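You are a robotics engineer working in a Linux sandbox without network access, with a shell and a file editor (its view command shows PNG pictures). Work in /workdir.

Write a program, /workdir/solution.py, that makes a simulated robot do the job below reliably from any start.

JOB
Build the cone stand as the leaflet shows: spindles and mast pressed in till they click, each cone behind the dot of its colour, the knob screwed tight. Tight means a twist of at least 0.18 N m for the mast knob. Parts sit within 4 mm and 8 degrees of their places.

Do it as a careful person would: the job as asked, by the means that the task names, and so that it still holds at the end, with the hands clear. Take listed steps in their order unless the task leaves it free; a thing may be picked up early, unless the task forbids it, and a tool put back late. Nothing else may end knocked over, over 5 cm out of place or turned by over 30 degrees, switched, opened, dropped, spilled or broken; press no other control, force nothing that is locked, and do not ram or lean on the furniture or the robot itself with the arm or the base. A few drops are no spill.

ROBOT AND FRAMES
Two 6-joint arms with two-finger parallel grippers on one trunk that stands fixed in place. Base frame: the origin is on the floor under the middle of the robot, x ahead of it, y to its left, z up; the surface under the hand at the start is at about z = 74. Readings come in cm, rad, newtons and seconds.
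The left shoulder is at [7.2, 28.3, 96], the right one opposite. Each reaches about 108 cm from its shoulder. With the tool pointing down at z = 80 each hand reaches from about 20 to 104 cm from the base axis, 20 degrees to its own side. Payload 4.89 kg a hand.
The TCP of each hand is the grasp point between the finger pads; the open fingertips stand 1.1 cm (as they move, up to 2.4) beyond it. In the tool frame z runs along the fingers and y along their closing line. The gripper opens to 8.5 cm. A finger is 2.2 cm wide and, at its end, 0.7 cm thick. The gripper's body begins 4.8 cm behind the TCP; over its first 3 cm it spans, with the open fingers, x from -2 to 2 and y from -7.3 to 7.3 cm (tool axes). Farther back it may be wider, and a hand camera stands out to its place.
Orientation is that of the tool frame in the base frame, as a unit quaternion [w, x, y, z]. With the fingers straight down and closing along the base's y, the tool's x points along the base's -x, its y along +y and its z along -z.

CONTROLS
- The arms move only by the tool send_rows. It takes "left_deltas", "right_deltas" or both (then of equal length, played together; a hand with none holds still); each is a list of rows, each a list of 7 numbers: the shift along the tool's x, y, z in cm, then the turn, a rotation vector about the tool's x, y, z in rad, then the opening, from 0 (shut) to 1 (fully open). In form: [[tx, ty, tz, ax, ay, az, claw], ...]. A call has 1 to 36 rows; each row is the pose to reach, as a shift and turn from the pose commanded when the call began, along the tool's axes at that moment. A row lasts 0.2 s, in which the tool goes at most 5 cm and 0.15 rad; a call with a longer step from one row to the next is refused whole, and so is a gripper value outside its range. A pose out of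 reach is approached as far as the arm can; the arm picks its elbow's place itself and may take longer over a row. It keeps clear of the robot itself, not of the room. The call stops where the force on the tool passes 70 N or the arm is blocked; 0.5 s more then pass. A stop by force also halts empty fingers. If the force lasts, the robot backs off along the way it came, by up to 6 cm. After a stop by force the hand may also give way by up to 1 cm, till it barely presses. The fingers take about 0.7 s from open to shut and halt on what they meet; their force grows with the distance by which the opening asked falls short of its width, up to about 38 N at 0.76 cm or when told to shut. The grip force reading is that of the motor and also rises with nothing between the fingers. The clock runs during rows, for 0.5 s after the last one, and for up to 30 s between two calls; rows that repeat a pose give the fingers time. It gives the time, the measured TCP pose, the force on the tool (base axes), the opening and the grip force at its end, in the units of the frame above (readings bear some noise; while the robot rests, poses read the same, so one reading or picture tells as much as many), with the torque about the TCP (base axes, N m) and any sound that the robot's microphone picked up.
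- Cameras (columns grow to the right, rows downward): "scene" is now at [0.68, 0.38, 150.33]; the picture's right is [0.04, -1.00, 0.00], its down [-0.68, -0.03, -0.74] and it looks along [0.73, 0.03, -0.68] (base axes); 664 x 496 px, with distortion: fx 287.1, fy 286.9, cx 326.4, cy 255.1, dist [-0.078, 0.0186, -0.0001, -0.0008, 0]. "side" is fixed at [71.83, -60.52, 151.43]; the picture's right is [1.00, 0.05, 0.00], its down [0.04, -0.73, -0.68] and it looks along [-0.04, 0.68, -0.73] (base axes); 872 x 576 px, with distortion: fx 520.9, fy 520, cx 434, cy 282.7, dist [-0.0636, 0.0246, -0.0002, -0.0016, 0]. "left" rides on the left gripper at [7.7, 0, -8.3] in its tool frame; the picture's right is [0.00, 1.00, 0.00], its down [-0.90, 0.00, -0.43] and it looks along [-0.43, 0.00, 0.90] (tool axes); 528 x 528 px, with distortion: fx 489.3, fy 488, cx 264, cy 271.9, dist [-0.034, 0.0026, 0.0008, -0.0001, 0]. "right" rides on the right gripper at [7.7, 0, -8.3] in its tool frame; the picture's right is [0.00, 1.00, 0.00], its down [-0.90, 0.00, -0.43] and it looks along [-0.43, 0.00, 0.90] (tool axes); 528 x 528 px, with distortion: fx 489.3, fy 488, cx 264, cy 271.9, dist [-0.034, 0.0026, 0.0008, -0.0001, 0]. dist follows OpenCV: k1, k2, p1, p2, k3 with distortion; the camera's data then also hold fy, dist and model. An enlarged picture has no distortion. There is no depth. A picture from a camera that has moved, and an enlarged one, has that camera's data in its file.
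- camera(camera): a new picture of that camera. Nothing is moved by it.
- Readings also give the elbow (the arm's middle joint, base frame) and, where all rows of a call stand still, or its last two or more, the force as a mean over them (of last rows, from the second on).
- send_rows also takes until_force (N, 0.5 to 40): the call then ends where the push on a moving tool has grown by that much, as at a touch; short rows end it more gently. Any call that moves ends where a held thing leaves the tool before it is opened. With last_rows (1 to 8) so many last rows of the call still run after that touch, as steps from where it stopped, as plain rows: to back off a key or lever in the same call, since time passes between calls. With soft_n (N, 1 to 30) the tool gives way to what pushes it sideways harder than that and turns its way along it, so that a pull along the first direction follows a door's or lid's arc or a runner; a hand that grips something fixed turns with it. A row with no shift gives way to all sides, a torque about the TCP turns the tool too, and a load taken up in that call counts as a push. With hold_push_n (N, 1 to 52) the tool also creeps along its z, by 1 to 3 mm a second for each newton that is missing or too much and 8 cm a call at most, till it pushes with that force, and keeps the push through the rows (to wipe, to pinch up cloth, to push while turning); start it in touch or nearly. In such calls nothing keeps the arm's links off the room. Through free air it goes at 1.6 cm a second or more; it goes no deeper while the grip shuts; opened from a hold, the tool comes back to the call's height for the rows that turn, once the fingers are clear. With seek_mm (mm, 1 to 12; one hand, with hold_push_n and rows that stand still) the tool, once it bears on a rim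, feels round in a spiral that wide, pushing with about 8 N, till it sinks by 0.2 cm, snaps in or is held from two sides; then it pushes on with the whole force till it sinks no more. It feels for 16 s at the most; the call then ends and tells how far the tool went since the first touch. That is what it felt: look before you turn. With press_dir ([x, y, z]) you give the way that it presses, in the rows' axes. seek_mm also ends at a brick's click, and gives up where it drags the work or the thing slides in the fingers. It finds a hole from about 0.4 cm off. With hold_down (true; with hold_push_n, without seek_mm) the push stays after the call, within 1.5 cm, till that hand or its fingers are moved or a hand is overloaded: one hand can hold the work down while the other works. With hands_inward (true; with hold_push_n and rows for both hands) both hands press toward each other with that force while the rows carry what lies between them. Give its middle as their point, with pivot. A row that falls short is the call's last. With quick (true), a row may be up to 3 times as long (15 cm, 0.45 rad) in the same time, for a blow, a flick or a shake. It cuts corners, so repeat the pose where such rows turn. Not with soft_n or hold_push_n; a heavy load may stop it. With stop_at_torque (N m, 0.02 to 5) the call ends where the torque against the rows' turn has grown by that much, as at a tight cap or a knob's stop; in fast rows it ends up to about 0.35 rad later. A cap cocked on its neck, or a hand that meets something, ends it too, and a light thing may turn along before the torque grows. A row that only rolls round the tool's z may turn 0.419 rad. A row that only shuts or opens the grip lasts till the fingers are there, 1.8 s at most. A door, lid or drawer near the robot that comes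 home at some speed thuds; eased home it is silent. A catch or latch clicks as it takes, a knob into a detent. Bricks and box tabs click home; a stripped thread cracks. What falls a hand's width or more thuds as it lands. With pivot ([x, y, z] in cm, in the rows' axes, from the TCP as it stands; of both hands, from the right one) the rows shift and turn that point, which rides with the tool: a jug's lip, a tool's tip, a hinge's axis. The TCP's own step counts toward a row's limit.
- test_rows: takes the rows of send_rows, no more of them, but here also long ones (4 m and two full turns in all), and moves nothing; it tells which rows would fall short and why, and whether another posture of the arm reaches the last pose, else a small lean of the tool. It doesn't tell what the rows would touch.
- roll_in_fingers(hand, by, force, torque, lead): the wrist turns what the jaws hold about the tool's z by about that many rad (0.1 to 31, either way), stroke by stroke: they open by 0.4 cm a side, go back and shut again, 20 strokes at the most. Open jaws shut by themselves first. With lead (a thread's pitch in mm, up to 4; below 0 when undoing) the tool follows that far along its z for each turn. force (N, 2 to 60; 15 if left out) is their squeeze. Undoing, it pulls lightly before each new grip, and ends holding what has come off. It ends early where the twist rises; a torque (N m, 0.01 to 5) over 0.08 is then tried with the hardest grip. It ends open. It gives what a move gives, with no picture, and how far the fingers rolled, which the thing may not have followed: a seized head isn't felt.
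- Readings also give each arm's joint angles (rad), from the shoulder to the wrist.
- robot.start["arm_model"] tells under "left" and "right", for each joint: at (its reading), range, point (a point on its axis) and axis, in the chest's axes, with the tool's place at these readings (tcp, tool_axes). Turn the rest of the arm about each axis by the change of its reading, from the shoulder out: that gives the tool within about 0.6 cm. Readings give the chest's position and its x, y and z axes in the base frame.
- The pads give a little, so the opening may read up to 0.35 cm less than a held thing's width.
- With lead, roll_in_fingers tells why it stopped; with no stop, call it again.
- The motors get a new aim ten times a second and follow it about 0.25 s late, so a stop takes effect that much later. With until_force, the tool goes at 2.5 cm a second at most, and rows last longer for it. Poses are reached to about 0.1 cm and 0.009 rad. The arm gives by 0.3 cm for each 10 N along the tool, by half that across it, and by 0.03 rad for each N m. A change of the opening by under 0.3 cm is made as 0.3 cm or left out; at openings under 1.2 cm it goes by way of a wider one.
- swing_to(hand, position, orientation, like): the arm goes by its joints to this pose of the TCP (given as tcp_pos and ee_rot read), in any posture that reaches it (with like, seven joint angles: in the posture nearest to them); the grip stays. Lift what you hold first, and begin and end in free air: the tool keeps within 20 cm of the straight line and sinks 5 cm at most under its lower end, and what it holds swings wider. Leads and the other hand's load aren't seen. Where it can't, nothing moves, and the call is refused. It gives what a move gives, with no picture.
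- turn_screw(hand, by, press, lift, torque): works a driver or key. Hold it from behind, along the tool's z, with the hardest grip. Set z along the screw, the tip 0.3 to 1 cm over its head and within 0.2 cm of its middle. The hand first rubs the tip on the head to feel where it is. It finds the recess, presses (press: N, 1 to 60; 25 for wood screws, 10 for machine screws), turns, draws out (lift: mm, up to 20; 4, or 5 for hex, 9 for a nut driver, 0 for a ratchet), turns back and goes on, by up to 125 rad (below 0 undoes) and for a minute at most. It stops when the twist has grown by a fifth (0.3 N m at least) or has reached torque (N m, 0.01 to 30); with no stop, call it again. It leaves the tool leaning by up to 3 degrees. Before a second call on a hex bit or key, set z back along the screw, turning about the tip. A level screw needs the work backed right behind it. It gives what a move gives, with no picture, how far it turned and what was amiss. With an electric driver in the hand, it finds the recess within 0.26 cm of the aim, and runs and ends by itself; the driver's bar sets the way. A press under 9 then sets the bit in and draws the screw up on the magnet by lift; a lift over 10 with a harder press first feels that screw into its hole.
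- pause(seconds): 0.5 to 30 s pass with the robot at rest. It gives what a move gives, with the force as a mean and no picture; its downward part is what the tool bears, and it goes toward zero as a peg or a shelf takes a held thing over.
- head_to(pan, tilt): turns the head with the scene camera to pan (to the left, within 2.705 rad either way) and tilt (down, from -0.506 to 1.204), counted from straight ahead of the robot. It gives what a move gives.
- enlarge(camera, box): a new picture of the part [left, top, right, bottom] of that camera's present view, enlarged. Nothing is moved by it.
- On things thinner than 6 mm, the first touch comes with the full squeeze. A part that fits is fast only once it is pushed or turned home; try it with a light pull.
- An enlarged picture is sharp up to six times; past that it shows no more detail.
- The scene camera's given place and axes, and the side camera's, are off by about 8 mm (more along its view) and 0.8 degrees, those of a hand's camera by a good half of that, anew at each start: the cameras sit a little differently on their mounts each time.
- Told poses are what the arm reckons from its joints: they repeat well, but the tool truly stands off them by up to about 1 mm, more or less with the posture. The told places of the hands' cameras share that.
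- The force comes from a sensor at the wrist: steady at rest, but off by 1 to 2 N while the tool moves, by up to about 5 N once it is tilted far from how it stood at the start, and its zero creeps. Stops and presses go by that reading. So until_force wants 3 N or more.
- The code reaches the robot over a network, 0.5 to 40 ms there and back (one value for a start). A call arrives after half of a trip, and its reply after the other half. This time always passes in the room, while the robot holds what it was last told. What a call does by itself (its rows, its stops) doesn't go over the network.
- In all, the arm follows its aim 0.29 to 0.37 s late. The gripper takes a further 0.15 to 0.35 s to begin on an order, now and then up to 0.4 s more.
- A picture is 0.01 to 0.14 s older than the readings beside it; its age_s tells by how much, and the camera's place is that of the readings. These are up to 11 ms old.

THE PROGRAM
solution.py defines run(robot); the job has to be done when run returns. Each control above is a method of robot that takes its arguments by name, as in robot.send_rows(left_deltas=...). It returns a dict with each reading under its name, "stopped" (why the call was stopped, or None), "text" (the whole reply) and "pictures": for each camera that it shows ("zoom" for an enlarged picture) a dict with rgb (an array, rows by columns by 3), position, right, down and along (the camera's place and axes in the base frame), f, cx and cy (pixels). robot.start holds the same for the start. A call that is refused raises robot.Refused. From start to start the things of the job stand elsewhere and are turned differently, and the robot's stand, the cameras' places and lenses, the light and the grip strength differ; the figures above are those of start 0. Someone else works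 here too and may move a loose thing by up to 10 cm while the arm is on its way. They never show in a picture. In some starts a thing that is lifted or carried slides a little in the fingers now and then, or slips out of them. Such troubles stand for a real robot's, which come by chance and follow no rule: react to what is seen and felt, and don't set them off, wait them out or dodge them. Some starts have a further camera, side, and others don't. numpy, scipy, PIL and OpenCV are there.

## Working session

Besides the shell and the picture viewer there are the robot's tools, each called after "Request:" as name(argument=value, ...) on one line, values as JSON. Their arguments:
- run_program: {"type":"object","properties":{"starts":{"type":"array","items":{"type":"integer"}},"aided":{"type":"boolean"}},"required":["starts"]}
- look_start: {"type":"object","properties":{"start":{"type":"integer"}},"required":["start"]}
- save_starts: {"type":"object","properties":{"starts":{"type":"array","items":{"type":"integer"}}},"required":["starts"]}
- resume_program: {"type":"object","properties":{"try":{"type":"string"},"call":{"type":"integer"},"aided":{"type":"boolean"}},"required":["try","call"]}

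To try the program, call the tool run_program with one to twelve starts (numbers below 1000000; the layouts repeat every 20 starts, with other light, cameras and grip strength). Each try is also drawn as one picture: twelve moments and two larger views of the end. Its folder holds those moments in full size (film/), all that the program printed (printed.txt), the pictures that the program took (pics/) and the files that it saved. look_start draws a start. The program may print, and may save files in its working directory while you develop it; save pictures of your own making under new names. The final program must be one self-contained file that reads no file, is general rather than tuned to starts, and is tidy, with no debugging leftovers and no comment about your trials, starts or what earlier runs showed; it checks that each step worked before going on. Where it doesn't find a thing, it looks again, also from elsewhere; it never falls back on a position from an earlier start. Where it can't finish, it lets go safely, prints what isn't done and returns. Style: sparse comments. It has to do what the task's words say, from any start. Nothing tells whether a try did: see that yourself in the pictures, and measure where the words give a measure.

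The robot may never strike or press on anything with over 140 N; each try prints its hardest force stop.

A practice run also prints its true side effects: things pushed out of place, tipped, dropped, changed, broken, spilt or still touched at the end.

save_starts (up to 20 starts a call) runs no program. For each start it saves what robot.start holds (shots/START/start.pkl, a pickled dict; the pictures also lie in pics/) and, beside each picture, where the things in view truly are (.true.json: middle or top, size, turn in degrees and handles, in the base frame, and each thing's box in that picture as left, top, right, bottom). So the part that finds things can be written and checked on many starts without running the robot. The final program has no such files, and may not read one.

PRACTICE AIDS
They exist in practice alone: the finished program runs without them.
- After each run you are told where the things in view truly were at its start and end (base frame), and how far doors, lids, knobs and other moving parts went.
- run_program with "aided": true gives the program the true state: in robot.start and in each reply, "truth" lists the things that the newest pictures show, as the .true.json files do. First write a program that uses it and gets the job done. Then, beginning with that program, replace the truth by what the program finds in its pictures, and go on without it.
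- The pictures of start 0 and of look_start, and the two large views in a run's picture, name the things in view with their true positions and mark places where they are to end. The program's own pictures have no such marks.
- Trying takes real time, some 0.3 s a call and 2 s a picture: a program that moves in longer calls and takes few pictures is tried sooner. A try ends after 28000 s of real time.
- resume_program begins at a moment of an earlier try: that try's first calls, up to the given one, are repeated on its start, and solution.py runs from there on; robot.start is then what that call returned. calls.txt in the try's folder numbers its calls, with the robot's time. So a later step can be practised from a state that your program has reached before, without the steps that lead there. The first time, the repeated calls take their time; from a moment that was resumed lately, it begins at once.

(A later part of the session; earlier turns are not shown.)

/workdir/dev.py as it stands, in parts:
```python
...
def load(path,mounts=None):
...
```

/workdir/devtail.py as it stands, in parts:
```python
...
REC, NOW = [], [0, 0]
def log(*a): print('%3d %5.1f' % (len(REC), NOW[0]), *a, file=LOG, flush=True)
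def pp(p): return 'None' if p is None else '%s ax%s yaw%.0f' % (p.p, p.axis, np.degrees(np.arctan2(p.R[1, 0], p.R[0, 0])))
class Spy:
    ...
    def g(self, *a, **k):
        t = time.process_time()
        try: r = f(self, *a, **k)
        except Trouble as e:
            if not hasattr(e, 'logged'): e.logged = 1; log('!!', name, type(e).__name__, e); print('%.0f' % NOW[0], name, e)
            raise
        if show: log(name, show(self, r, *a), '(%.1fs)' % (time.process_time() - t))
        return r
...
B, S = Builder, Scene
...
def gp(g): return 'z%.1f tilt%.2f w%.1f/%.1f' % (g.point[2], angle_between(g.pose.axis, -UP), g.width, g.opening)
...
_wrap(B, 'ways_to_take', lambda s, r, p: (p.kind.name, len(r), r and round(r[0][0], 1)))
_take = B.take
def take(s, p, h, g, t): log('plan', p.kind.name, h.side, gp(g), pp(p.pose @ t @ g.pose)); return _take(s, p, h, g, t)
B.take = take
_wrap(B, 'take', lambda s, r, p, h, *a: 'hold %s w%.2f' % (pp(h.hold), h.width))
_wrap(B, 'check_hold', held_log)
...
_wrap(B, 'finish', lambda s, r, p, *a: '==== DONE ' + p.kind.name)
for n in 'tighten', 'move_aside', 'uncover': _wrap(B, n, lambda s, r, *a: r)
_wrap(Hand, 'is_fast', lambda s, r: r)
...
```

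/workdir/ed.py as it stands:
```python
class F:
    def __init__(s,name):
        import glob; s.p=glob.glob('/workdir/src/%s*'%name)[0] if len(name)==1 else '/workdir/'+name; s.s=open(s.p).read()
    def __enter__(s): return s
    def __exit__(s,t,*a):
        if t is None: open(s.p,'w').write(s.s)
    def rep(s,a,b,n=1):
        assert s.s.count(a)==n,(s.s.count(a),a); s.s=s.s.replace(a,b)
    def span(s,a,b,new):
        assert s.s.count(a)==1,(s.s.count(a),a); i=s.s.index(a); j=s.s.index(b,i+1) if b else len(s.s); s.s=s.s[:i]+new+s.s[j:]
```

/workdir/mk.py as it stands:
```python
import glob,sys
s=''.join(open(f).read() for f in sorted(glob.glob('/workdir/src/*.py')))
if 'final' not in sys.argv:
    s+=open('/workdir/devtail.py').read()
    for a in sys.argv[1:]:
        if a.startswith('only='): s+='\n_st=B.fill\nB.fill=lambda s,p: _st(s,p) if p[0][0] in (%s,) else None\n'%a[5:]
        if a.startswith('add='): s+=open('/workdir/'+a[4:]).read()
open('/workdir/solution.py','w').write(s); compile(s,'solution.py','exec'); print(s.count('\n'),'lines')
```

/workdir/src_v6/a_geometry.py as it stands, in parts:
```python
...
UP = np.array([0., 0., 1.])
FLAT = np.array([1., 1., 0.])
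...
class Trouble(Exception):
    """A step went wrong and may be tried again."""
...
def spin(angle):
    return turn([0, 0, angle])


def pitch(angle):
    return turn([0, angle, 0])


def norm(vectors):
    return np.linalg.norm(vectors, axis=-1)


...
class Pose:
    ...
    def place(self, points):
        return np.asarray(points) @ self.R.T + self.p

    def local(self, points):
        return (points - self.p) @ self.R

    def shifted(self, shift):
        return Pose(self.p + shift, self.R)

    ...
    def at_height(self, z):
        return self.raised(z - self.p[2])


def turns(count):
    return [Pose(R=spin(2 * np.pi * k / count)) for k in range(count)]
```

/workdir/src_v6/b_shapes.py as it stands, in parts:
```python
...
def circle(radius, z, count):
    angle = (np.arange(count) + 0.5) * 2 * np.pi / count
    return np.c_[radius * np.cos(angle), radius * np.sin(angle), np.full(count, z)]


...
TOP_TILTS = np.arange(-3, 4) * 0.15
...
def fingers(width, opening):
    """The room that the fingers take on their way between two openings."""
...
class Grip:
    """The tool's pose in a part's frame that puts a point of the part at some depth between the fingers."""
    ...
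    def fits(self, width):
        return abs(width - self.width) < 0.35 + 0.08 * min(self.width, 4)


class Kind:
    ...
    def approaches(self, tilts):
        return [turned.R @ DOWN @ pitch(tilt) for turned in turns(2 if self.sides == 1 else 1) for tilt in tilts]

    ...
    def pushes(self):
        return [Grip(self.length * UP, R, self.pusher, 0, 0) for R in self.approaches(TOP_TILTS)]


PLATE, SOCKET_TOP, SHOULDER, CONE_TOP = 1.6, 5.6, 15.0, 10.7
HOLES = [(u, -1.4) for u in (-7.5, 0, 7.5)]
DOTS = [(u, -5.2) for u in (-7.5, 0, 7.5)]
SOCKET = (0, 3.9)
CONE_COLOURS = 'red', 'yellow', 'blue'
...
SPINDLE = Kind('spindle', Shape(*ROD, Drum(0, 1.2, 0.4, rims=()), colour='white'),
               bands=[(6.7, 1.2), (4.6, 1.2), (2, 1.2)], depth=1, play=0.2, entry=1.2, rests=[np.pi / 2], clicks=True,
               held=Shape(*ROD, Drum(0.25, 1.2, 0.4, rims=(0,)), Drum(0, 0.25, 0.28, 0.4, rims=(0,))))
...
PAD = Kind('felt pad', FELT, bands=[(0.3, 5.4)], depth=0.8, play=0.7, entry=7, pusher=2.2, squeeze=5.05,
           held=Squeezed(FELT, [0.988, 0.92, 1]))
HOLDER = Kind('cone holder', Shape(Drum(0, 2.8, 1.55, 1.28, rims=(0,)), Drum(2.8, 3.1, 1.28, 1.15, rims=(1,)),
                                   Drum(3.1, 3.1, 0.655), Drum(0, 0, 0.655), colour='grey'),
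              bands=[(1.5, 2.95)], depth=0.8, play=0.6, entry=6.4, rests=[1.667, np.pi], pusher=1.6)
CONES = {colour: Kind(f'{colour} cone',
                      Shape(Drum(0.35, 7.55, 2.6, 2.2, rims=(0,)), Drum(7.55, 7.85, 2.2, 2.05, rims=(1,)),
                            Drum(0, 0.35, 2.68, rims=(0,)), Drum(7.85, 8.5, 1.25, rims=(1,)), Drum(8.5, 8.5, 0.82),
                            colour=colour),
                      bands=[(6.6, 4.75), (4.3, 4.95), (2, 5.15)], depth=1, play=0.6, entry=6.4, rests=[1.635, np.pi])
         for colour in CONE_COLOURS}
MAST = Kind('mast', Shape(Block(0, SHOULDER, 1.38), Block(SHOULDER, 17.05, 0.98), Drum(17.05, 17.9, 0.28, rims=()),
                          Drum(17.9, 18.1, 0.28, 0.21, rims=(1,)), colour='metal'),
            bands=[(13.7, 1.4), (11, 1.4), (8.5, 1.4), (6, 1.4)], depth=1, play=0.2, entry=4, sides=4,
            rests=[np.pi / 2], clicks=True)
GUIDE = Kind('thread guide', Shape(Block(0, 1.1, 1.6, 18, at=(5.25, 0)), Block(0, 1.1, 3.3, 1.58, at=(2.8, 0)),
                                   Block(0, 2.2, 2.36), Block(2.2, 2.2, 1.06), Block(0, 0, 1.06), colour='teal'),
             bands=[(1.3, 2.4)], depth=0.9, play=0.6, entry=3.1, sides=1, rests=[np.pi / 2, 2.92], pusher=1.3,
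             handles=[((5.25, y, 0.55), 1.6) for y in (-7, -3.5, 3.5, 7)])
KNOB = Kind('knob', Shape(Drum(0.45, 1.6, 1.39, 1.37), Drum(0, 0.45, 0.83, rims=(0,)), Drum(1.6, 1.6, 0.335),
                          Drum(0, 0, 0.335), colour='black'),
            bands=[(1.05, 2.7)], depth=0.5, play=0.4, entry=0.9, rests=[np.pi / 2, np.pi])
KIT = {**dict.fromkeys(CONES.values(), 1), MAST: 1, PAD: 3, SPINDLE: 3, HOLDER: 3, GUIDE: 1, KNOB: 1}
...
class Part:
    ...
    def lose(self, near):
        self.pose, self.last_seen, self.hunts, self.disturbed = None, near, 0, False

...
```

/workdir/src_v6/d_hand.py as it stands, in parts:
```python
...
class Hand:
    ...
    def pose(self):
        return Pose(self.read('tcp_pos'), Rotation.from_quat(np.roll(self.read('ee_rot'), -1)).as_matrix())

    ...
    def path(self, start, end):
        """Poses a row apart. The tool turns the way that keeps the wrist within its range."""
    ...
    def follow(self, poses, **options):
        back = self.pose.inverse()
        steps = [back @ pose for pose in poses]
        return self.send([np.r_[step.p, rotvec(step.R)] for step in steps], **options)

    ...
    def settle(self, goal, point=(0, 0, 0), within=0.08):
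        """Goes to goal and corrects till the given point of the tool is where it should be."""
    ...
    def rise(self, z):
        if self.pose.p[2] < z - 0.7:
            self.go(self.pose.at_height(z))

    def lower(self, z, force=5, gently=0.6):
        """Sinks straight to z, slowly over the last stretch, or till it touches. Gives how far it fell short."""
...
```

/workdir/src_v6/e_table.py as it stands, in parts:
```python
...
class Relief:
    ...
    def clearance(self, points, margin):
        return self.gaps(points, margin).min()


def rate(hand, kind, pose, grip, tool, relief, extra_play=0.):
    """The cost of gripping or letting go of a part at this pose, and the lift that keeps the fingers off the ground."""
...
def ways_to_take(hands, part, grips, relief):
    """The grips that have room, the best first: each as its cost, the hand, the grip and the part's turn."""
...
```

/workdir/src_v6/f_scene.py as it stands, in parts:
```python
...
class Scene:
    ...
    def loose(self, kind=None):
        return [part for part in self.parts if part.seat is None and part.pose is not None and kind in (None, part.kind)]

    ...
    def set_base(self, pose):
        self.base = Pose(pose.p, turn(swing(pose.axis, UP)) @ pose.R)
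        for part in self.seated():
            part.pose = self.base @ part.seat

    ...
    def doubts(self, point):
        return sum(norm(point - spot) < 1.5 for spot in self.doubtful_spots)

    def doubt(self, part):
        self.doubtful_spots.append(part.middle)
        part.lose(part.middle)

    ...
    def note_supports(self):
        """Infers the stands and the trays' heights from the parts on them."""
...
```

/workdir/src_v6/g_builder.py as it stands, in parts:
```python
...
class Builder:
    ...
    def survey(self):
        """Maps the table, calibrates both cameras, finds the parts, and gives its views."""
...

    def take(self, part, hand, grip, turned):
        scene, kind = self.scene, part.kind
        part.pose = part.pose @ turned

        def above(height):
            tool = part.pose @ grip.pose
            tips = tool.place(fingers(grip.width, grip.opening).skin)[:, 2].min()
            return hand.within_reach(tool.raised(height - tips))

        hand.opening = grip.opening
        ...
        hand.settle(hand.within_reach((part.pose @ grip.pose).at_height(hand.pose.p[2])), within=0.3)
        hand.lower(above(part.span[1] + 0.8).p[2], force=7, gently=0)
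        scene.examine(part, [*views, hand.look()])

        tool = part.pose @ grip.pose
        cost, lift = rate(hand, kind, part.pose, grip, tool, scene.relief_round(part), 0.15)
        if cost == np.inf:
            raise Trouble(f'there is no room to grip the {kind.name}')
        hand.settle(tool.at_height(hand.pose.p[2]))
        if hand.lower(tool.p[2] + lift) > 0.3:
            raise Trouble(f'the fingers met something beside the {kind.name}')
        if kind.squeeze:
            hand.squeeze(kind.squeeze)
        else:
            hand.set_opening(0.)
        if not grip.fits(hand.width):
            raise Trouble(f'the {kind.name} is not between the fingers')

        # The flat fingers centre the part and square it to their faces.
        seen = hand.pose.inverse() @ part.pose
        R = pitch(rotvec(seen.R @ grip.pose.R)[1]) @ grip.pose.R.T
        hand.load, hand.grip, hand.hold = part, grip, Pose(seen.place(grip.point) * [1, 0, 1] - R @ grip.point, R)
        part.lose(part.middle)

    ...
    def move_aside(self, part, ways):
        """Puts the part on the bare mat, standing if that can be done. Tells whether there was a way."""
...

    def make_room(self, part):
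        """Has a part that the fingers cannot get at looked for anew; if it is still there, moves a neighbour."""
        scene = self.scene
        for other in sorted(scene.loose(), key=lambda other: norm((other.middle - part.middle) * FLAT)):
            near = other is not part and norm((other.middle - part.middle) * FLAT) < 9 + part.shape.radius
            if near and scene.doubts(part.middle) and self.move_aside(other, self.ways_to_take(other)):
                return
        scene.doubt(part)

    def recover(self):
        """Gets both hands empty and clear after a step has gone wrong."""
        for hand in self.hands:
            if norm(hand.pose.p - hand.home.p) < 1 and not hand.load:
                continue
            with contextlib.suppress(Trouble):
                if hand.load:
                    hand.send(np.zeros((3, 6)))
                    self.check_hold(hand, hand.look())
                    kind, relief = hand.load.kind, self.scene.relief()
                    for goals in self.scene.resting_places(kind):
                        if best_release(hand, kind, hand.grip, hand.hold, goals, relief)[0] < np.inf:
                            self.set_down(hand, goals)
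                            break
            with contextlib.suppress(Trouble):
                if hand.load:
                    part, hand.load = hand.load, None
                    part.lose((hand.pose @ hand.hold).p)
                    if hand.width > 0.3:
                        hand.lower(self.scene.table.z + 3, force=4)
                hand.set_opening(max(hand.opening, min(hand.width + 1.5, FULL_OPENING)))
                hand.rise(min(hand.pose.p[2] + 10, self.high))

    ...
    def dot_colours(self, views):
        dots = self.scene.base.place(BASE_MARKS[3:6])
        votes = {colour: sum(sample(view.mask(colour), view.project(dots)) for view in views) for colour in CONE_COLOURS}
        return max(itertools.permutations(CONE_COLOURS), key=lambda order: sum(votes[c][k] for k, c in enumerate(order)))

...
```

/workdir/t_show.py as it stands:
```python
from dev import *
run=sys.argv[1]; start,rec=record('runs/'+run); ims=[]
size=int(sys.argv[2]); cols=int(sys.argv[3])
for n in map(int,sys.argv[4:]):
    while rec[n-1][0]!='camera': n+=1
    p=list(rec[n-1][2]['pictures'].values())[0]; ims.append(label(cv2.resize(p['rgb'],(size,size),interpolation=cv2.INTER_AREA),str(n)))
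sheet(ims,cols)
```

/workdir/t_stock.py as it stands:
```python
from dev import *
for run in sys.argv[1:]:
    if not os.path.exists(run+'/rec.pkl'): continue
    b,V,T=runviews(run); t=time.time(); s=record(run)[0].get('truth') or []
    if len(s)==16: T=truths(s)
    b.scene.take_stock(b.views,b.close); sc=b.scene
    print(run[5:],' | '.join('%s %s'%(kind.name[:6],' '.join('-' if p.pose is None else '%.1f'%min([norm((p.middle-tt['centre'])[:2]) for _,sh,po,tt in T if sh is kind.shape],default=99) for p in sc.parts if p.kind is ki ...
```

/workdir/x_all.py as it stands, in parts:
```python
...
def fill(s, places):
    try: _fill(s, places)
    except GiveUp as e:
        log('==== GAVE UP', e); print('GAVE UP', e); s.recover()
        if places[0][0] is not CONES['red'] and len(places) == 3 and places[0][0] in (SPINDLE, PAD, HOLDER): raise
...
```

```bash
cd /workdir && python3 - <<'E'
from ed import F
with F('b') as f:
    f.rep("""        return [Grip(self.length * UP, R, self.pusher, 0, 0) for R in self.approaches(TOP_TILTS)]
""","""        return [Grip(self.length * UP, R, self.pusher, 0, 0) for R in self.approaches(TOP_TILTS)]

    def drags(self):
        \"\"\"The shut fingers on its side.\"\"\"
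        return [Grip(np.array([width / 2, 0, height]), pitch(-np.pi / 2) @ twist.R, 0, 0, 0)
                for (height, width), twist in itertools.product(self.bands, turns(4))]
""")
with F('g') as f:
    f.rep("""    def take(self, part, hand, grip, turned):
        scene, kind""","""    def approach(self, part, hand, grip, turned):
        \"\"\"Brings the hand over its grip, measuring the part on the way. Gives the height that the hand has to sink to.\"\"\"
        scene, kind""")
    f.rep("""        hand.settle(tool.at_height(hand.pose.p[2]))
        if hand.lower(tool.p[2] + lift) > 0.3:
""","""        hand.settle(tool.at_height(hand.pose.p[2]))
        return tool.p[2] + lift

    def take(self, part, hand, grip, turned):
        kind = part.kind
        if hand.lower(self.approach(part, hand, grip, turned)) > 0.3:
""")
    f.rep("""        if not grip.fits(hand.width):
            raise Trouble(f'the {kind.name} is not between the fingers')
""","""        if not grip.fits(hand.width):
            if hand.width < 0.3:
                self.scene.doubt(part)
            raise Trouble(f'the {kind.name} is not between the fingers')
""")
    f.span("    def make_room(","    def recover(",'''    def drag(self, part):
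        """Draws a lying part to where it can be gripped, under the shut fingers. Tells whether there was a way."""
        kind, start, relief, options = part.kind, part.pose, self.scene.relief([part]), []
        ways = [] if part.upright else ways_to_take(self.hands, part, kind.drags(), relief)
        if not ways:
            return False
        _, hand, grip, turned = ways[0]
        skin = start.place(part.shape.skin)
        for shift in np.vstack([circle(distance, 0, 12) for distance in (2.5, 4, 6)]):
            gaps = [relief.clearance(skin + share * shift, 0) for share in np.linspace(0, 1, 9)]
            part.pose = start.shifted(shift) @ turned
            if min(gaps) > min(gaps[0], 0) - 0.3 and rate(hand, kind, part.pose, grip, part.pose @ grip.pose, relief)[0] < np.inf:
                options += [(way[0] + norm(shift), shift) for way in self.ways_to_take(part)[:1]]
        part.pose = start
        if not options:
            return False
        shift, z = min(options, key=first)[1], self.approach(part, hand, grip, turned)
        hand.lower(z - 0.7, force=4, gently=1.5)
        if abs(hand.pose.p[2] - z) < 0.6:
            hand.follow([hand.pose.shifted(share * shift) for share in np.linspace(0, 1, 16)], hold_push_n=5)
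        hand.rise(hand.pose.p[2] + 6)
        part.lose(part.middle + shift)
        return True

    def make_room(self, part):
        """Frees a part that the fingers cannot get at, or has it looked for anew; then its neighbours are moved."""
        scene = self.scene
        for other in sorted(scene.loose(), key=lambda other: norm((other.middle - part.middle) * FLAT)):
            near = other is not part and norm((other.middle - part.middle) * FLAT) < 9 + part.shape.radius
            if near and scene.doubts(part.middle) and self.move_aside(other, self.ways_to_take(other)):
                return
        if not self.drag(part):
            scene.doubt(part)

''')
with F('devtail.py') as f:
    f.rep("for n in 'tighten', 'move_aside', 'uncover':","for n in 'tighten', 'move_aside', 'uncover', 'drag':")
    f.rep("_take = B.take\ndef take(s, p, h, g, t): log('plan', p.kind.name, h.side, gp(g), pp(p.pose @ t @ g.pose)); return _take(s, p, h, g, t)\nB.take = take\n",
          "_take = B.approach\ndef take(s, p, h, g, t): log('plan', p.kind.name, h.side, gp(g), pp(p.pose @ t @ g.pose)); return _take(s, p, h, g, t)\nB.approach = take\n")
E
head -5 runs/028_start73/calls.txt; sed -n '420,428p' runs/028_start73/calls.txt | cut -c1-150; grep -n 'DONE' runs/028_start73/log.txt | head -12 | cut -c1-80
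```

```text
1 1.3 s send_rows
2 2.5 s send_rows
3 4.8 s send_rows
4 6.8 s send_rows
5 6.9 s camera
420 740.4 s camera
421 742.4 s send_rows
422 744.0 s send_rows
423 746.1 s send_rows
424 746.1 s camera
425 749.0 s send_rows
426 749.0 s camera
427 762.8 s send_rows
428 762.9 s camera
97: 69 130.4 finish ==== DONE spindle (0.1s)
167:116 215.4 finish ==== DONE spindle (0.3s)
197:135 246.9 finish ==== DONE spindle (0.1s)
256:172 306.8 finish ==== DONE felt pad (0.1s)
285:190 337.4 finish ==== DONE felt pad (0.1s)
315:209 370.0 finish ==== DONE felt pad (0.1s)
343:226 399.2 finish ==== DONE cone holder (0.1s)
403:264 463.9 finish ==== DONE cone holder (0.1s)
431:281 496.0 finish ==== DONE cone holder (0.1s)
460:299 531.6 finish ==== DONE red cone (0.1s)
572:371 660.2 finish ==== DONE yellow cone (0.1s)
628:406 719.5 finish ==== DONE blue cone (0.1s)
```

```bash
cd /workdir && cat > x_res.py <<'E'

# ---- resume harness (development only)
import glob, os
CAP = 99999
class Pic(dict):
    def __missing__(s, k):
        if k == 'rgb': return cv2.imread(s['file'])[..., ::-1].copy()
        raise KeyError(k)
class Replay:
    class Refused(Exception): pass
    def __init__(s, run):
        s.start, s.rec = pickle.load(open(run + '/rec.pkl', 'rb'))[:2]; s.i = k = 0
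        files = sorted((f for f in glob.glob(run + '/pics/*.png') if not os.path.basename(f).startswith('000')), key=lambda f: int(os.path.basename(f).split('_')[0]))
        for e in s.rec:
            if e[0] == 'camera':
                for c, p in list(e[2]['pictures'].items()): e[2]['pictures'][c] = Pic(p, file=files[k])
                k += 1
    def __getattr__(s, name):
        def call(**k):
            e = s.rec[s.i]; s.i += 1; assert e[0] == name, (s.i, e[0], name); return e[2]
        return call
def run(robot):
    global CAP
    t0 = time.time()
    for d in RESUMES:
        d = '/workdir/runs/' + d; r = Replay(d)
        hit = [i for i, e in enumerate(r.rec) if all(norm(np.array(e[2].get(k, [0, 0, 0])) - robot.start[k]) < .02 for k in ('left_tcp_pos', 'right_tcp_pos')) and abs(e[2].get('t', 0) - robot.start['t']) < 5]
        if hit: break
    else: raise SystemError('no record matches %s' % robot.start['t'])
    n = hit[0] + 1; b = Builder(r); sc = b.scene
    views, close = b.survey(); sc.note_supports(); sc.first_views = views + close
    cones = [CONES[c] for c in b.dot_colours(close)]
    L = [l.split(None, 2) for l in open(d + '/log.txt') if l.split() and l.split()[0].isdigit()]; L = [l[2] for l in L if int(l[0]) <= n]
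    num = lambda s: np.array(re.findall(r'-?\d+\.?\d*', s), float)
    names = {k.name: k for k in KIT}; part = None
    for l in L:
        if l.startswith('plan '):
            kind = next(k for k in KIT if l[5:].startswith(k.name + ' ') and not l[5:].startswith('cone holder') or l[5:].startswith(k.name) and k is HOLDER); p = num(l[l.index('['):])[:3]
            free = [q for q in sc.parts if q.kind is kind and q.seat is None]
            part = min(free, key=lambda q: 6 if q.pose is None else norm((q.middle - p)[:2]))
        if l.startswith('take '): part.pose = None
        if l.startswith('track_base'):
            v = num(l.replace('ax', '').replace('yaw', '')); sc.set_base(Pose(v[:3], sc.base.R))
        if 'mv ' in l and '->' in l and 'insert' not in l: at = num(l[l.index('->') + 2:])[:3]
        if l.startswith('insert'): where = at
        if l.startswith('DROP'): part.lose(num(l[l.index('['):])[:3])
        if '==== DONE' in l:
            k = part.kind; z = {SPINDLE: .4, PAD: PLATE, MAST: PLATE, GUIDE: PLATE + SHOULDER}.get(k, PLATE + .6)
            hole = HOLES[cones.index(k)] if k in cones else min((h for h in HOLES if not any(q.kind is k and q.seat is not None and norm(q.seat.p[:2] - h) < 1 for q in sc.parts)), key=lambda h: norm(sc.base.local(where)[:2] - h))
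            part.seat = Pose((*SOCKET, z), spin(-np.pi / 2)) if k in (MAST, GUIDE) else Pose((*hole, z)); part.pose = sc.base @ part.seat
    spy = Spy(robot); NOW[0] = robot.start['t']; CAP = NOW[0] + globals().get('MORE', 500)
    for h in b.hands: h.robot, h.reply = spy, robot.start; h.opening = min(h.width, 8.5)
    log('RESUME', d, n, [(q.kind.name, q.seat is not None, q.pose is not None) for q in sc.parts if q.seat is None])
    try:
        todo = [[(k, Pose((*hole, z))) for k, hole in zip(ks, HOLES)] for ks, z in (([SPINDLE] * 3, .4), ([PAD] * 3, PLATE), ([HOLDER] * 3, PLATE + .6), (cones, PLATE + .6))]
        todo += [[(k, Pose((*SOCKET, PLATE + z), spin(-np.pi / 2)))] for k, z in ((MAST, 0), (GUIDE, SHOULDER), (KNOB, SHOULDER + GUIDE.length))]
        for places in todo:
            if any(q.seat is None for q in sc.parts if q.kind in [k for k, _ in places]): b.fill(places); break
    except BaseException: log(traceback.format_exc()); print(traceback.format_exc()[-300:])
    finally:
        pickle.dump((r.start, REC), open('rec.pkl', 'wb')); log('real %.0f' % (time.time() - t0))
E
echo "
RESUMES=['028_start73','028_start69','028_start63','028_start62']" > x_all.py; cat x_res.py >> x_all.py; python3 mk.py add=x_all.py
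(OMP_NUM_THREADS=1 python3 t_stock.py runs/024_* runs/025_* runs/026_* runs/028_* > /tmp/stock.txt 2>&1 &)
```

```text
1932 lines
```

Request:
resume_program(try="028_start73", call=422, aided=true)

```text
start 73: the program crashed; ended at 744 s after 0 calls; force stops 0; side effects: none; picture: runs/029_start73/film.png
truly, at the start (base frame, cm): cone stand base middle [69.8, 7.2, 76.8], turned -93.0 degrees; felt pad middle [63.1, 25.1, 76.8], turned -89.0 degrees; cone holder middle [59.4, 43.0, 75.5], turned 68.0 degrees; felt pad middle [71.6, 25.3, 76.8], turned -89.0 degrees; cone holder middle [71.4, 33.3, 77.2], turned -89.0 degrees; felt pad middle [80.1, 25.5, 76.8], turned -89.0 degrees; cone holder middle [83.3, 46.9, 75.5], turned -100.0 degrees; embroidery cone middle [69.3, -11.4, 79.0], turned -87.0 degrees; embroidery cone middle [78.1, -11.0, 79.0], turned -87.0 degrees; embroidery cone middle [60.5, -11.8, 79.0], turned -87.0 degrees; thread guide middle [70.1, -27.1, 75.9], turned 3.0 degrees; spindle middle [62.8, 38.9, 78.6], turned -89.0 degrees; spindle middle [71.3, 39.1, 78.6], turned -89.0 degrees; spindle middle [79.8, 39.3, 78.6], turned -89.0 degrees; square mast middle [79.7, -18.2, 83.8], turned -87.0 degrees; mast knob middle [60.8, -21.1, 75.6], turned -87.0 degrees
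truly, at the end (base frame, cm): cone stand base middle [69.8, 7.2, 76.8], turned -93.0 degrees; felt pad middle [68.4, 7.2, 75.9], turned -125.0 degrees; cone holder middle [68.3, 7.3, 77.7], turned 32.0 degrees; felt pad middle [68.8, 14.7, 75.9], turned -93.0 degrees; cone holder middle [68.8, 14.8, 77.7], turned -137.0 degrees; felt pad middle [68.0, -0.3, 75.9], turned -167.0 degrees; cone holder middle [68.0, -0.2, 77.7], turned 155.0 degrees; embroidery cone middle [68.9, 14.7, 80.4], turned -61.0 degrees; embroidery cone middle [68.4, 7.3, 80.4], turned 116.0 degrees; embroidery cone middle [67.9, -0.1, 80.4], turned -91.0 degrees; thread guide middle [70.1, -27.1, 75.9], turned 3.0 degrees; spindle middle [68.4, 7.2, 78.5], turned -78.0 degrees; spindle middle [68.8, 14.7, 78.5], turned -122.0 degrees; spindle middle [68.0, -0.3, 78.5], turned -121.0 degrees; square mast middle [78.2, 4.7, 74.7], turned 142.0 degrees; mast knob middle [60.8, -21.1, 75.6], turned -87.0 degrees
Traceback (most recent call last):
  File "solution.py", line 1900, in run
    else: raise SystemError('no record matches %s' % robot.start['t'])
          ^^^^^^^^^^^^^^^^^^^^^^^^^^^^^^^^^^^^^^^^^^^^^^^^^^^^^^^^^^^^
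SystemError: no record matches 744.0
```

```bash
cd /workdir && sed -i "s/) < .02 for k in/) < .6 for k in/; s/- robot.start\['t'\]) < 5\]/- robot.start['t']) < .5]/" x_res.py && echo "
RESUMES=['028_start73','028_start69','028_start63','028_start62']" > x_all.py; cat x_res.py >> x_all.py; python3 mk.py add=x_all.py; cat /tmp/stock.txt
```

```text
1932 lines
024_start1 red co 0.1 | yellow 0.0 | blue c 0.1 | mast 0.0 | felt p 0.1 0.1 0.1 | spindl 0.1 0.1 0.1 | cone h 0.0 0.0 0.0 | thread 0.1 | knob 0.1 9s
024_start15 red co 0.2 | yellow 0.3 | blue c 0.2 | mast 0.2 | felt p 0.2 0.2 0.2 | spindl 0.3 0.2 0.1 | cone h 0.2 0.3 0.2 | thread 0.1 | knob 0.2 23s
024_start17 red co 0.0 | yellow 0.0 | blue c 0.1 | mast 0.1 | felt p 0.1 0.0 0.1 | spindl 0.1 0.1 0.1 | cone h 0.1 0.1 0.1 | thread 0.1 | knob 0.1 9s
024_start19 red co 0.2 | yellow 0.3 | blue c 0.2 | mast 0.1 | felt p 0.3 0.2 0.3 | spindl 0.2 0.2 0.2 | cone h 0.1 0.2 0.1 | thread 0.1 | knob 0.1 20s
025_start42 red co 0.1 | yellow 0.1 | blue c 0.1 | mast 0.1 | felt p 0.0 0.0 0.0 | spindl 0.1 0.1 0.0 | cone h 0.1 0.1 0.0 | thread 0.1 | knob 0.1 9s
025_start43 red co 0.1 | yellow 0.1 | blue c 0.2 | mast 0.1 | felt p 0.1 0.2 0.1 | spindl 0.0 0.1 0.0 | cone h 0.2 0.2 0.1 | thread 0.1 | knob 0.1 10s
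025_start48 red co 0.1 | yellow 0.2 | blue c 0.1 | mast 0.1 | felt p 0.2 0.1 0.2 | spindl 0.2 0.1 0.2 | cone h 0.1 0.1 0.1 | thread 0.1 | knob 0.2 15s
025_start51 red co 0.1 | yellow 0.2 | blue c 0.1 | mast 0.3 | felt p 0.1 0.1 0.1 | spindl 0.1 0.1 0.2 | cone h 0.1 0.1 0.0 | thread 0.1 | knob 0.1 20s
025_start53 red co 0.2 | yellow 0.2 | blue c 0.1 | mast 0.7 | felt p 0.1 0.1 0.1 | spindl 0.1 0.3 - | cone h 0.1 0.2 0.0 | thread 0.0 | knob 0.1 28s
026_start44 red co 0.1 | yellow 0.1 | blue c 0.1 | mast 0.0 | felt p 0.1 0.1 0.1 | spindl 0.0 0.0 0.1 | cone h 0.1 0.1 0.1 | thread 0.0 | knob 0.1 9s
026_start46 red co 0.0 | yellow 0.1 | blue c 0.1 | mast 0.1 | felt p 0.1 0.1 0.1 | spindl 0.0 0.1 0.5 | cone h 0.1 0.1 0.1 | thread 0.0 | knob 0.1 7s
026_start47 red co 0.0 | yellow 0.1 | blue c 0.0 | mast 0.7 | felt p 0.1 0.2 0.1 | spindl 0.1 0.0 0.0 | cone h 0.1 0.1 0.1 | thread 0.0 | knob 0.1 8s
026_start49 red co 0.1 | yellow 0.1 | blue c 0.0 | mast 0.0 | felt p 0.0 0.0 0.1 | spindl 0.1 0.1 0.1 | cone h 0.1 0.1 0.1 | thread 0.0 | knob 0.0 9s
026_start50 red co 0.1 | yellow 0.2 | blue c 0.1 | mast 0.7 | felt p 0.2 0.2 0.2 | spindl 0.3 0.0 0.1 | cone h 0.1 0.1 0.2 | thread 0.1 | knob 0.2 32s
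026_start56 red co 0.2 | yellow 0.3 | blue c 0.1 | mast 0.1 | felt p 0.3 0.2 0.2 | spindl 0.5 0.2 0.5 | cone h 0.2 0.4 0.3 | thread 0.1 | knob 0.0 34s
028_start62 red co 0.2 | yellow 0.2 | blue c 0.2 | mast 0.8 | felt p 0.1 0.0 0.1 | spindl 0.1 0.1 0.0 | cone h 0.1 0.1 0.1 | thread 0.2 | knob 0.2 15s
028_start63 red co 0.1 | yellow 0.1 | blue c 0.1 | mast 0.1 | felt p 0.1 0.1 0.1 | spindl 0.2 0.2 0.2 | cone h 0.1 0.1 0.0 | thread 0.1 | knob 0.1 9s
028_start68 red co 0.0 | yellow 0.1 | blue c 0.1 | mast 0.1 | felt p 0.1 0.1 0.1 | spindl 0.1 0.0 0.2 | cone h 0.1 0.1 0.0 | thread 0.1 | knob 0.2 9s
028_start69 red co 0.1 | yellow 0.2 | blue c 0.1 | mast 0.1 | felt p 0.1 0.1 0.1 | spindl 0.1 0.1 0.1 | cone h 0.0 0.1 0.0 | thread 0.0 | knob 0.1 9s
028_start73 red co 0.1 | yellow 0.2 | blue c 0.1 | mast 0.1 | felt p 0.1 0.1 0.1 | spindl 0.1 0.1 0.1 | cone h 0.0 0.1 0.1 | thread 0.1 | knob 0.0 9s
028_start74 red co 0.0 | yellow 0.1 | blue c 0.1 | mast 1.0 | felt p 0.1 0.1 0.1 | spindl 0.1 0.0 0.1 | cone h 0.0 0.0 0.1 | thread 0.1 | knob 0.1 21s
```

Request:
resume_program(try="028_start73", call=422, aided=true)

```text
start 73: the program ran to its end; ended at 1245 s after 145 calls; force stops 0; side effects: none; picture: runs/030_start73/film.png
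truly, at the start (base frame, cm): cone stand base middle [69.8, 7.2, 76.8], turned -93.0 degrees; felt pad middle [63.1, 25.1, 76.8], turned -89.0 degrees; cone holder middle [59.4, 43.0, 75.5], turned 68.0 degrees; felt pad middle [71.6, 25.3, 76.8], turned -89.0 degrees; cone holder middle [71.4, 33.3, 77.2], turned -89.0 degrees; felt pad middle [80.1, 25.5, 76.8], turned -89.0 degrees; cone holder middle [83.3, 46.9, 75.5], turned -100.0 degrees; embroidery cone middle [69.3, -11.4, 79.0], turned -87.0 degrees; embroidery cone middle [78.1, -11.0, 79.0], turned -87.0 degrees; embroidery cone middle [60.5, -11.8, 79.0], turned -87.0 degrees; thread guide middle [70.1, -27.1, 75.9], turned 3.0 degrees; spindle middle [62.8, 38.9, 78.6], turned -89.0 degrees; spindle middle [71.3, 39.1, 78.6], turned -89.0 degrees; spindle middle [79.8, 39.3, 78.6], turned -89.0 degrees; square mast middle [79.7, -18.2, 83.8], turned -87.0 degrees; mast knob middle [60.8, -21.1, 75.6], turned -87.0 degrees
truly, at the end (base frame, cm): cone stand base middle [69.8, 7.2, 76.8], turned -93.0 degrees; felt pad middle [68.4, 7.2, 75.9], turned -125.0 degrees; felt pad middle [68.8, 14.8, 75.9], turned -93.0 degrees; felt pad middle [68.0, -0.3, 75.9], turned -167.0 degrees; embroidery cone middle [68.9, 14.7, 80.4], turned -61.0 degrees; embroidery cone middle [68.4, 7.3, 80.4], turned 116.0 degrees; embroidery cone middle [67.9, -0.1, 80.4], turned -91.0 degrees; thread guide middle [70.1, -27.1, 75.9], turned 3.0 degrees; square mast middle [73.9, 6.7, 84.6], turned 177.0 degrees; mast knob middle [60.8, -21.1, 75.6], turned -87.0 degrees
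truly, parts that move: quilting frame front left post lock turns from 0 (shut) to 80 (open) degrees: -0 at the start, -0 to -0 on the way, -0 at the end
874 track_base the base is not where it was
889 track_base the base is not where it was
960 finish the mast does not sit in its place
               ~~~~~~~~~~~~~~~~~~~~^^^^^^^^^^^^^^^^^^^^^^^^^^^^^^^^^^^^^^^^^^^^^^^^^^^^^
  File "solution.py", line 1803, in call
    if NOW[0] > globals().get('CAP', 1500): raise SystemError('time cap')
                                            ^^^^^^^^^^^^^^^^^^^^^^^^^^^^^
SystemError: time cap
```

```bash
cd /workdir; head -110 runs/030_start73/log.txt | sed -E 's/ +/ /g' | grep -v ' cam ' | cut -c1-175 | awk 'NR<22 || !/ mv /'; OMP_NUM_THREADS=1 python3 -c "print()"
```

```text
 0 0.0 find_base (True, '[69.81 7.1 73.6 ] ax[-0. 0. 1.] yaw-93') (1.3s)
 0 0.0 calibrate ('left', 5, array([ 0.08, -0.24, -0.27]), '[69.86 7.17 73.93] ax[-0. 0. 1.] yaw-93') (2.0s)
 0 0.0 calibrate ('right', 5, array([-0.2 , -0.31, 0.91]), '[69.73 7.18 74.01] ax[-0. 0. 1.] yaw-93') (2.0s)
 0 0.0 find ('red cone', ['[ 69.4 -11.37 74.78] ax[ 0. -0. 1.] yaw0 ']) (0.4s)
 0 0.0 find ('yellow cone', ['[ 78.19 -10.87 74.78] ax[ 0. -0. 1.] yaw0 ']) (0.5s)
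 0 0.0 find ('blue cone', ['[ 60.57 -11.8 74.86] ax[ 0. -0. 1.] yaw0 ']) (0.3s)
 0 0.0 find ('mast', ['[ 79.73 -18.11 74.79] ax[0. 0. 1.] yaw4 ']) (2.2s)
 0 0.0 find ('felt pad', ['[80.09 25.58 76.45] ax[0. 0. 1.] yaw-0 ', '[71.55 25.34 76.5 ] ax[0. 0. 1.] yaw-0 ', '[63.03 25.11 76.54] ax[0. 0. 1.] yaw-0 ']) (0.9s)
 0 0.0 find ('spindle', ['[79.8 39.41 74.36] ax[ 0. -0. 1.] yaw0 ', '[62.75 38.96 74.45] ax[0. 0. 1.] yaw0 ', '[71.32 39.21 74.35] ax[ 0. -0. 1.] yaw0 ']) (1.8s)
 0 0.0 find ('cone holder', ['[71.37 33.33 75.64] ax[0. 0. 1.] yaw-0 ', '[83.29 47.05 74.01] ax[ 0. -0. 1.] yaw-0 ', '[59.3 43.02 74.01] ax[0. 0. 1.] yaw0 ']) (1.0s)
 0 0.0 find ('thread guide', ['[ 69.97 -24.59 74.84] ax[-0. -0. 1.] yaw-87 ']) (3.2s)
 0 0.0 find ('knob', ['[ 60.77 -21.07 74.93] ax[ 0. -0. 1.] yaw0 ']) (0.1s)
 0 0.0 survey ok (16.2s)
 0 744.0 RESUME /workdir/runs/028_start73 422 [('mast', False, False), ('thread guide', False, True), ('knob', False, True)]
 1 762.4 mv r 7 [ 8.29 8.64 0. -0.01 -0. 0.57 1. ] -> [ 67.21 9.61 109.02] F [0.1 0.1 0.2] Tz 0.0 w 8.53
 3 765.3 mv r 11 [-10.13 -14.83 -0.01 0. -0. -1.2 1. ] -> [ 67.24 -8.38 109.01] F [-0.5 1.1 0.6] Tz -0.01 w 8.53
 4 765.3 find ('mast', ['[77.65 -4.28 74.67] ax[0.05 1. 0. ] yaw23 ERR[-0.07 0.06 -0.03] tilt90 yaw142.0']) (7.5s)
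 4 765.3 hunt ok (7.6s)
 4 765.3 ways_to_take ('mast', 0, []) (0.2s)
 4 765.3 move_aside False (0.0s)
 4 765.3 ways_to_take ('mast', 270, np.float64(4.7)) (0.2s)
 4 765.3 ways_to_take ('mast', 195, np.float64(7.2)) (0.2s)
 4 765.3 ways_to_take ('mast', 42, np.float64(15.7)) (0.2s)
 4 765.3 ways_to_take ('mast', 0, []) (0.2s)
 4 765.3 ways_to_take ('mast', 0, []) (0.2s)
 4 765.3 ways_to_take ('mast', 154, np.float64(12.5)) (0.2s)
 4 765.3 ways_to_take ('mast', 265, np.float64(5.1)) (0.2s)
 4 765.3 ways_to_take ('mast', 270, np.float64(3.6)) (0.2s)
 4 765.3 ways_to_take ('mast', 254, np.float64(3.6)) (0.2s)
 4 765.3 ways_to_take ('mast', 258, np.float64(5.1)) (0.2s)
 4 765.3 ways_to_take ('mast', 92, np.float64(13.9)) (0.2s)
 4 765.3 ways_to_take ('mast', 248, np.float64(3.2)) (0.2s)
 4 765.3 ways_to_take ('mast', 218, np.float64(3.7)) (0.2s)
 4 765.3 ways_to_take ('mast', 240, np.float64(3.6)) (0.2s)
 4 765.3 ways_to_take ('mast', 127, np.float64(10.1)) (0.2s)
 4 765.3 ways_to_take ('mast', 218, np.float64(3.6)) (0.2s)
 4 765.3 plan mast left z8.5 tilt1.57 w0.0/0.0 [78.1 4.21 77.76] ax[ 0. 0. -1.] yaw177
 7 784.9 examine mast [77.81 -4.3 74.7 ] ax[0.05 1. 0. ] yaw-141 m[0.38 0.63] w[0.23 0.4 ] tint0.88 ERR[ 0.04 0.04 -0. ] tilt90 yaw142.0 (0.1s)
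 9 789.6 examine mast [77.79 -4.37 74.84] ax[0.04 1. 0. ] yaw-154 m[0.31 0.48] w[0.12 0.17] tint0.88 ERR[-0.01 -0.03 0.14] tilt90 yaw142.0 (0.1s)
 13 798.7 drag True (3.6s)
 13 798.7 make_room ok (3.6s)
 18 806.0 find ('mast', ['[81.28 12.06 74.57] ax[-0.06 -1. -0. ] yaw-3 ERR[ 0.18 -0.98 -0.13] tilt90 yaw87.0']) (7.3s)
 18 806.0 hunt ok (7.4s)
 18 806.0 ways_to_take ('mast', 0, []) (0.1s)
 18 806.0 move_aside False (0.0s)
 18 806.0 ways_to_take ('mast', 0, []) (0.1s)
 18 806.0 ways_to_take ('mast', 0, []) (0.1s)
 18 806.0 ways_to_take ('mast', 0, []) (0.1s)
 18 806.0 ways_to_take ('mast', 0, []) (0.1s)
 18 806.0 ways_to_take ('mast', 0, []) (0.1s)
 18 806.0 ways_to_take ('mast', 0, []) (0.1s)
 18 806.0 ways_to_take ('mast', 0, []) (0.1s)
 18 806.0 ways_to_take ('mast', 0, []) (0.1s)
 18 806.0 ways_to_take ('mast', 0, []) (0.1s)
 18 806.0 ways_to_take ('mast', 0, []) (0.1s)
 18 806.0 ways_to_take ('mast', 0, []) (0.1s)
 18 806.0 ways_to_take ('mast', 0, []) (0.1s)
 18 806.0 ways_to_take ('mast', 0, []) (0.1s)
 18 806.0 drag False (1.0s)
 18 806.0 make_room ok (1.0s)
 22 820.2 find ('mast', ['[80.43 -5.01 74.55] ax[0.04 1. 0.01] yaw-0 ERR[ 0.18 0.04 -0.05] tilt90 yaw87.0']) (6.3s)
 22 820.2 hunt ok (6.5s)
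 22 820.2 ways_to_take ('mast', 0, []) (0.1s)
 22 820.2 move_aside False (0.0s)
 22 820.2 ways_to_take ('mast', 0, []) (0.1s)
 22 820.2 ways_to_take ('mast', 0, []) (0.1s)
 22 820.2 ways_to_take ('mast', 0, []) (0.1s)
 22 820.2 ways_to_take ('mast', 0, []) (0.1s)
 22 820.2 ways_to_take ('mast', 0, []) (0.1s)
 22 820.2 ways_to_take ('mast', 0, []) (0.1s)
 22 820.2 ways_to_take ('mast', 0, []) (0.1s)
 22 820.2 ways_to_take ('mast', 0, []) (0.1s)
 22 820.2 ways_to_take ('mast', 0, []) (0.1s)
 22 820.2 ways_to_take ('mast', 0, []) (0.1s)
 22 820.2 drag False (0.7s)
 22 820.2 make_room ok (0.7s)
 26 833.2 find ('mast', ['[80.96 9.92 74.33] ax[-0.05 -1. -0. ] yaw15 ERR[-0.05 -3.12 -0.37] tilt90 yaw87.0']) (10.2s)
 26 833.2 hunt ok (10.4s)
 26 833.2 ways_to_take ('mast', 252, np.float64(5.2)) (0.2s)
 26 833.2 plan mast right z8.5 tilt0.63 w1.4/3.1 [80.52 0.29 75.16] ax[ 0.04 0.81 -0.59] yaw87
 29 853.5 examine mast [80.85 10.12 74.29] ax[-0.05 -1. -0. ] yaw15 m[0.32 0.95] w[0.28 0.67] tint1.00 ERR[-0.23 -2.92 -0.41] tilt90 yaw87.0 (0.1s)
```

```bash
cd /workdir && awk '$1>=29 && $1<=80' runs/030_start73/log.txt | sed -E 's/ +/ /g' | grep -v ' cam ' | cut -c1-200 | awk '!/ mv / || /heard|stopped/' | head -40; OMP_NUM_THREADS=1 python3 t_show.py 030_start73 400 4 16 18 29 31 37 41 60 70 2>&1 | tail -3; ls runs/030_start73/pics | head -3
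```

```text
 29 853.5 examine mast [80.85 10.12 74.29] ax[-0.05 -1. -0. ] yaw15 m[0.32 0.95] w[0.28 0.67] tint1.00 ERR[-0.23 -2.92 -0.41] tilt90 yaw87.0 (0.1s)
 32 859.6 examine mast [80.88 10.28 74.29] ax[-0.05 -1. -0. ] yaw38 m[0.26 0.77] w[0.19 0.38] tint1.00 ERR[-0.19 -2.75 -0.41] tilt90 yaw87.0 (0.1s)
 35 864.7 take hold [ 3.93 -0. 9.1 ] ax[-0.59 0. -0.81] yaw180 w1.39 (0.3s)
 39 873.7 check_hold hold [ 3.99 -0.01 9.11] ax[-0.59 0. -0.81] yaw-180 0.52/0.49 n16 first0.50 best0.51 ERR[0.34 0.02 2.79] tilt179 yaw176.0 (0.1s)
 39 873.7 !! track_base BaseMoved the base is not where it was
 44 881.6 find_base (True, '[69.77 7.2 73.91] ax[0. 0. 1.] yaw-94') (3.0s)
 44 881.6 refind_base ok (3.1s)
 47 889.2 check_hold hold [ 4.03 -0.02 9.11] ax[-0.59 0. -0.81] yaw180 0.52/0.49 n16 first0.50 best0.50 ERR[0.32 0.05 2.71] tilt180 yaw176.0 (0.1s)
 47 889.2 !! track_base BaseMoved the base is not where it was
 49 893.5 mv r 11 [ 0.82 -0.01 1.13 0. 0. 0. 0. ] until_force=5 -> [71.56 7.17 89. ] F [1.3 2. 2.3] Tz -0.17 w 1.39 stopped in row 11 (right hand): the force on the tool changed by as much as was aske
 51 911.8 mv r 8 [2.15 0. 3.01 0. 0. 0. 0. ] until_force=5 -> [72.01 7.45 88.71] F [0.3 0.1 1.7] Tz -0.14 w 1.39 stopped in row 1 (right hand): the force on the tool changed by as much as was asked; t
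 53 930.1 mv r 8 [ 1.98 -0.04 2.74 0. 0. 0. 0. ] until_force=5 -> [72.01 7.09 88.38] F [0.5 2.1 1.5] Tz -0.17 w 1.39 stopped in row 1 (right hand): the force on the tool changed by as much as was aske
 55 934.6 insert True try1 left3.10 [] (0.1s)
 65 959.5 push_home ok (0.1s)
 66 959.5 track_base [69.78 7.12 74.02] ax[-0. -0. 1.] yaw-93 m[0.55] w[0.53] (0.1s)
 66 959.5 sits False m[0.19] w[0.11] off[ 0.01 -0.32 0.14] (0.1s)
 66 959.5 !! finish Trouble the mast does not sit in its place
 68 962.3 recover ok (0.0s)
 72 967.3 find ('mast', ['None']) (10.4s)
 72 967.3 find ('mast', ['None']) (118.2s)
 76 1003.1 find ('mast', ['None']) (9.3s)
 80 1018.2 find ('mast', ['None']) (7.0s)
475_right.json
475_right.png
477_right.json
```

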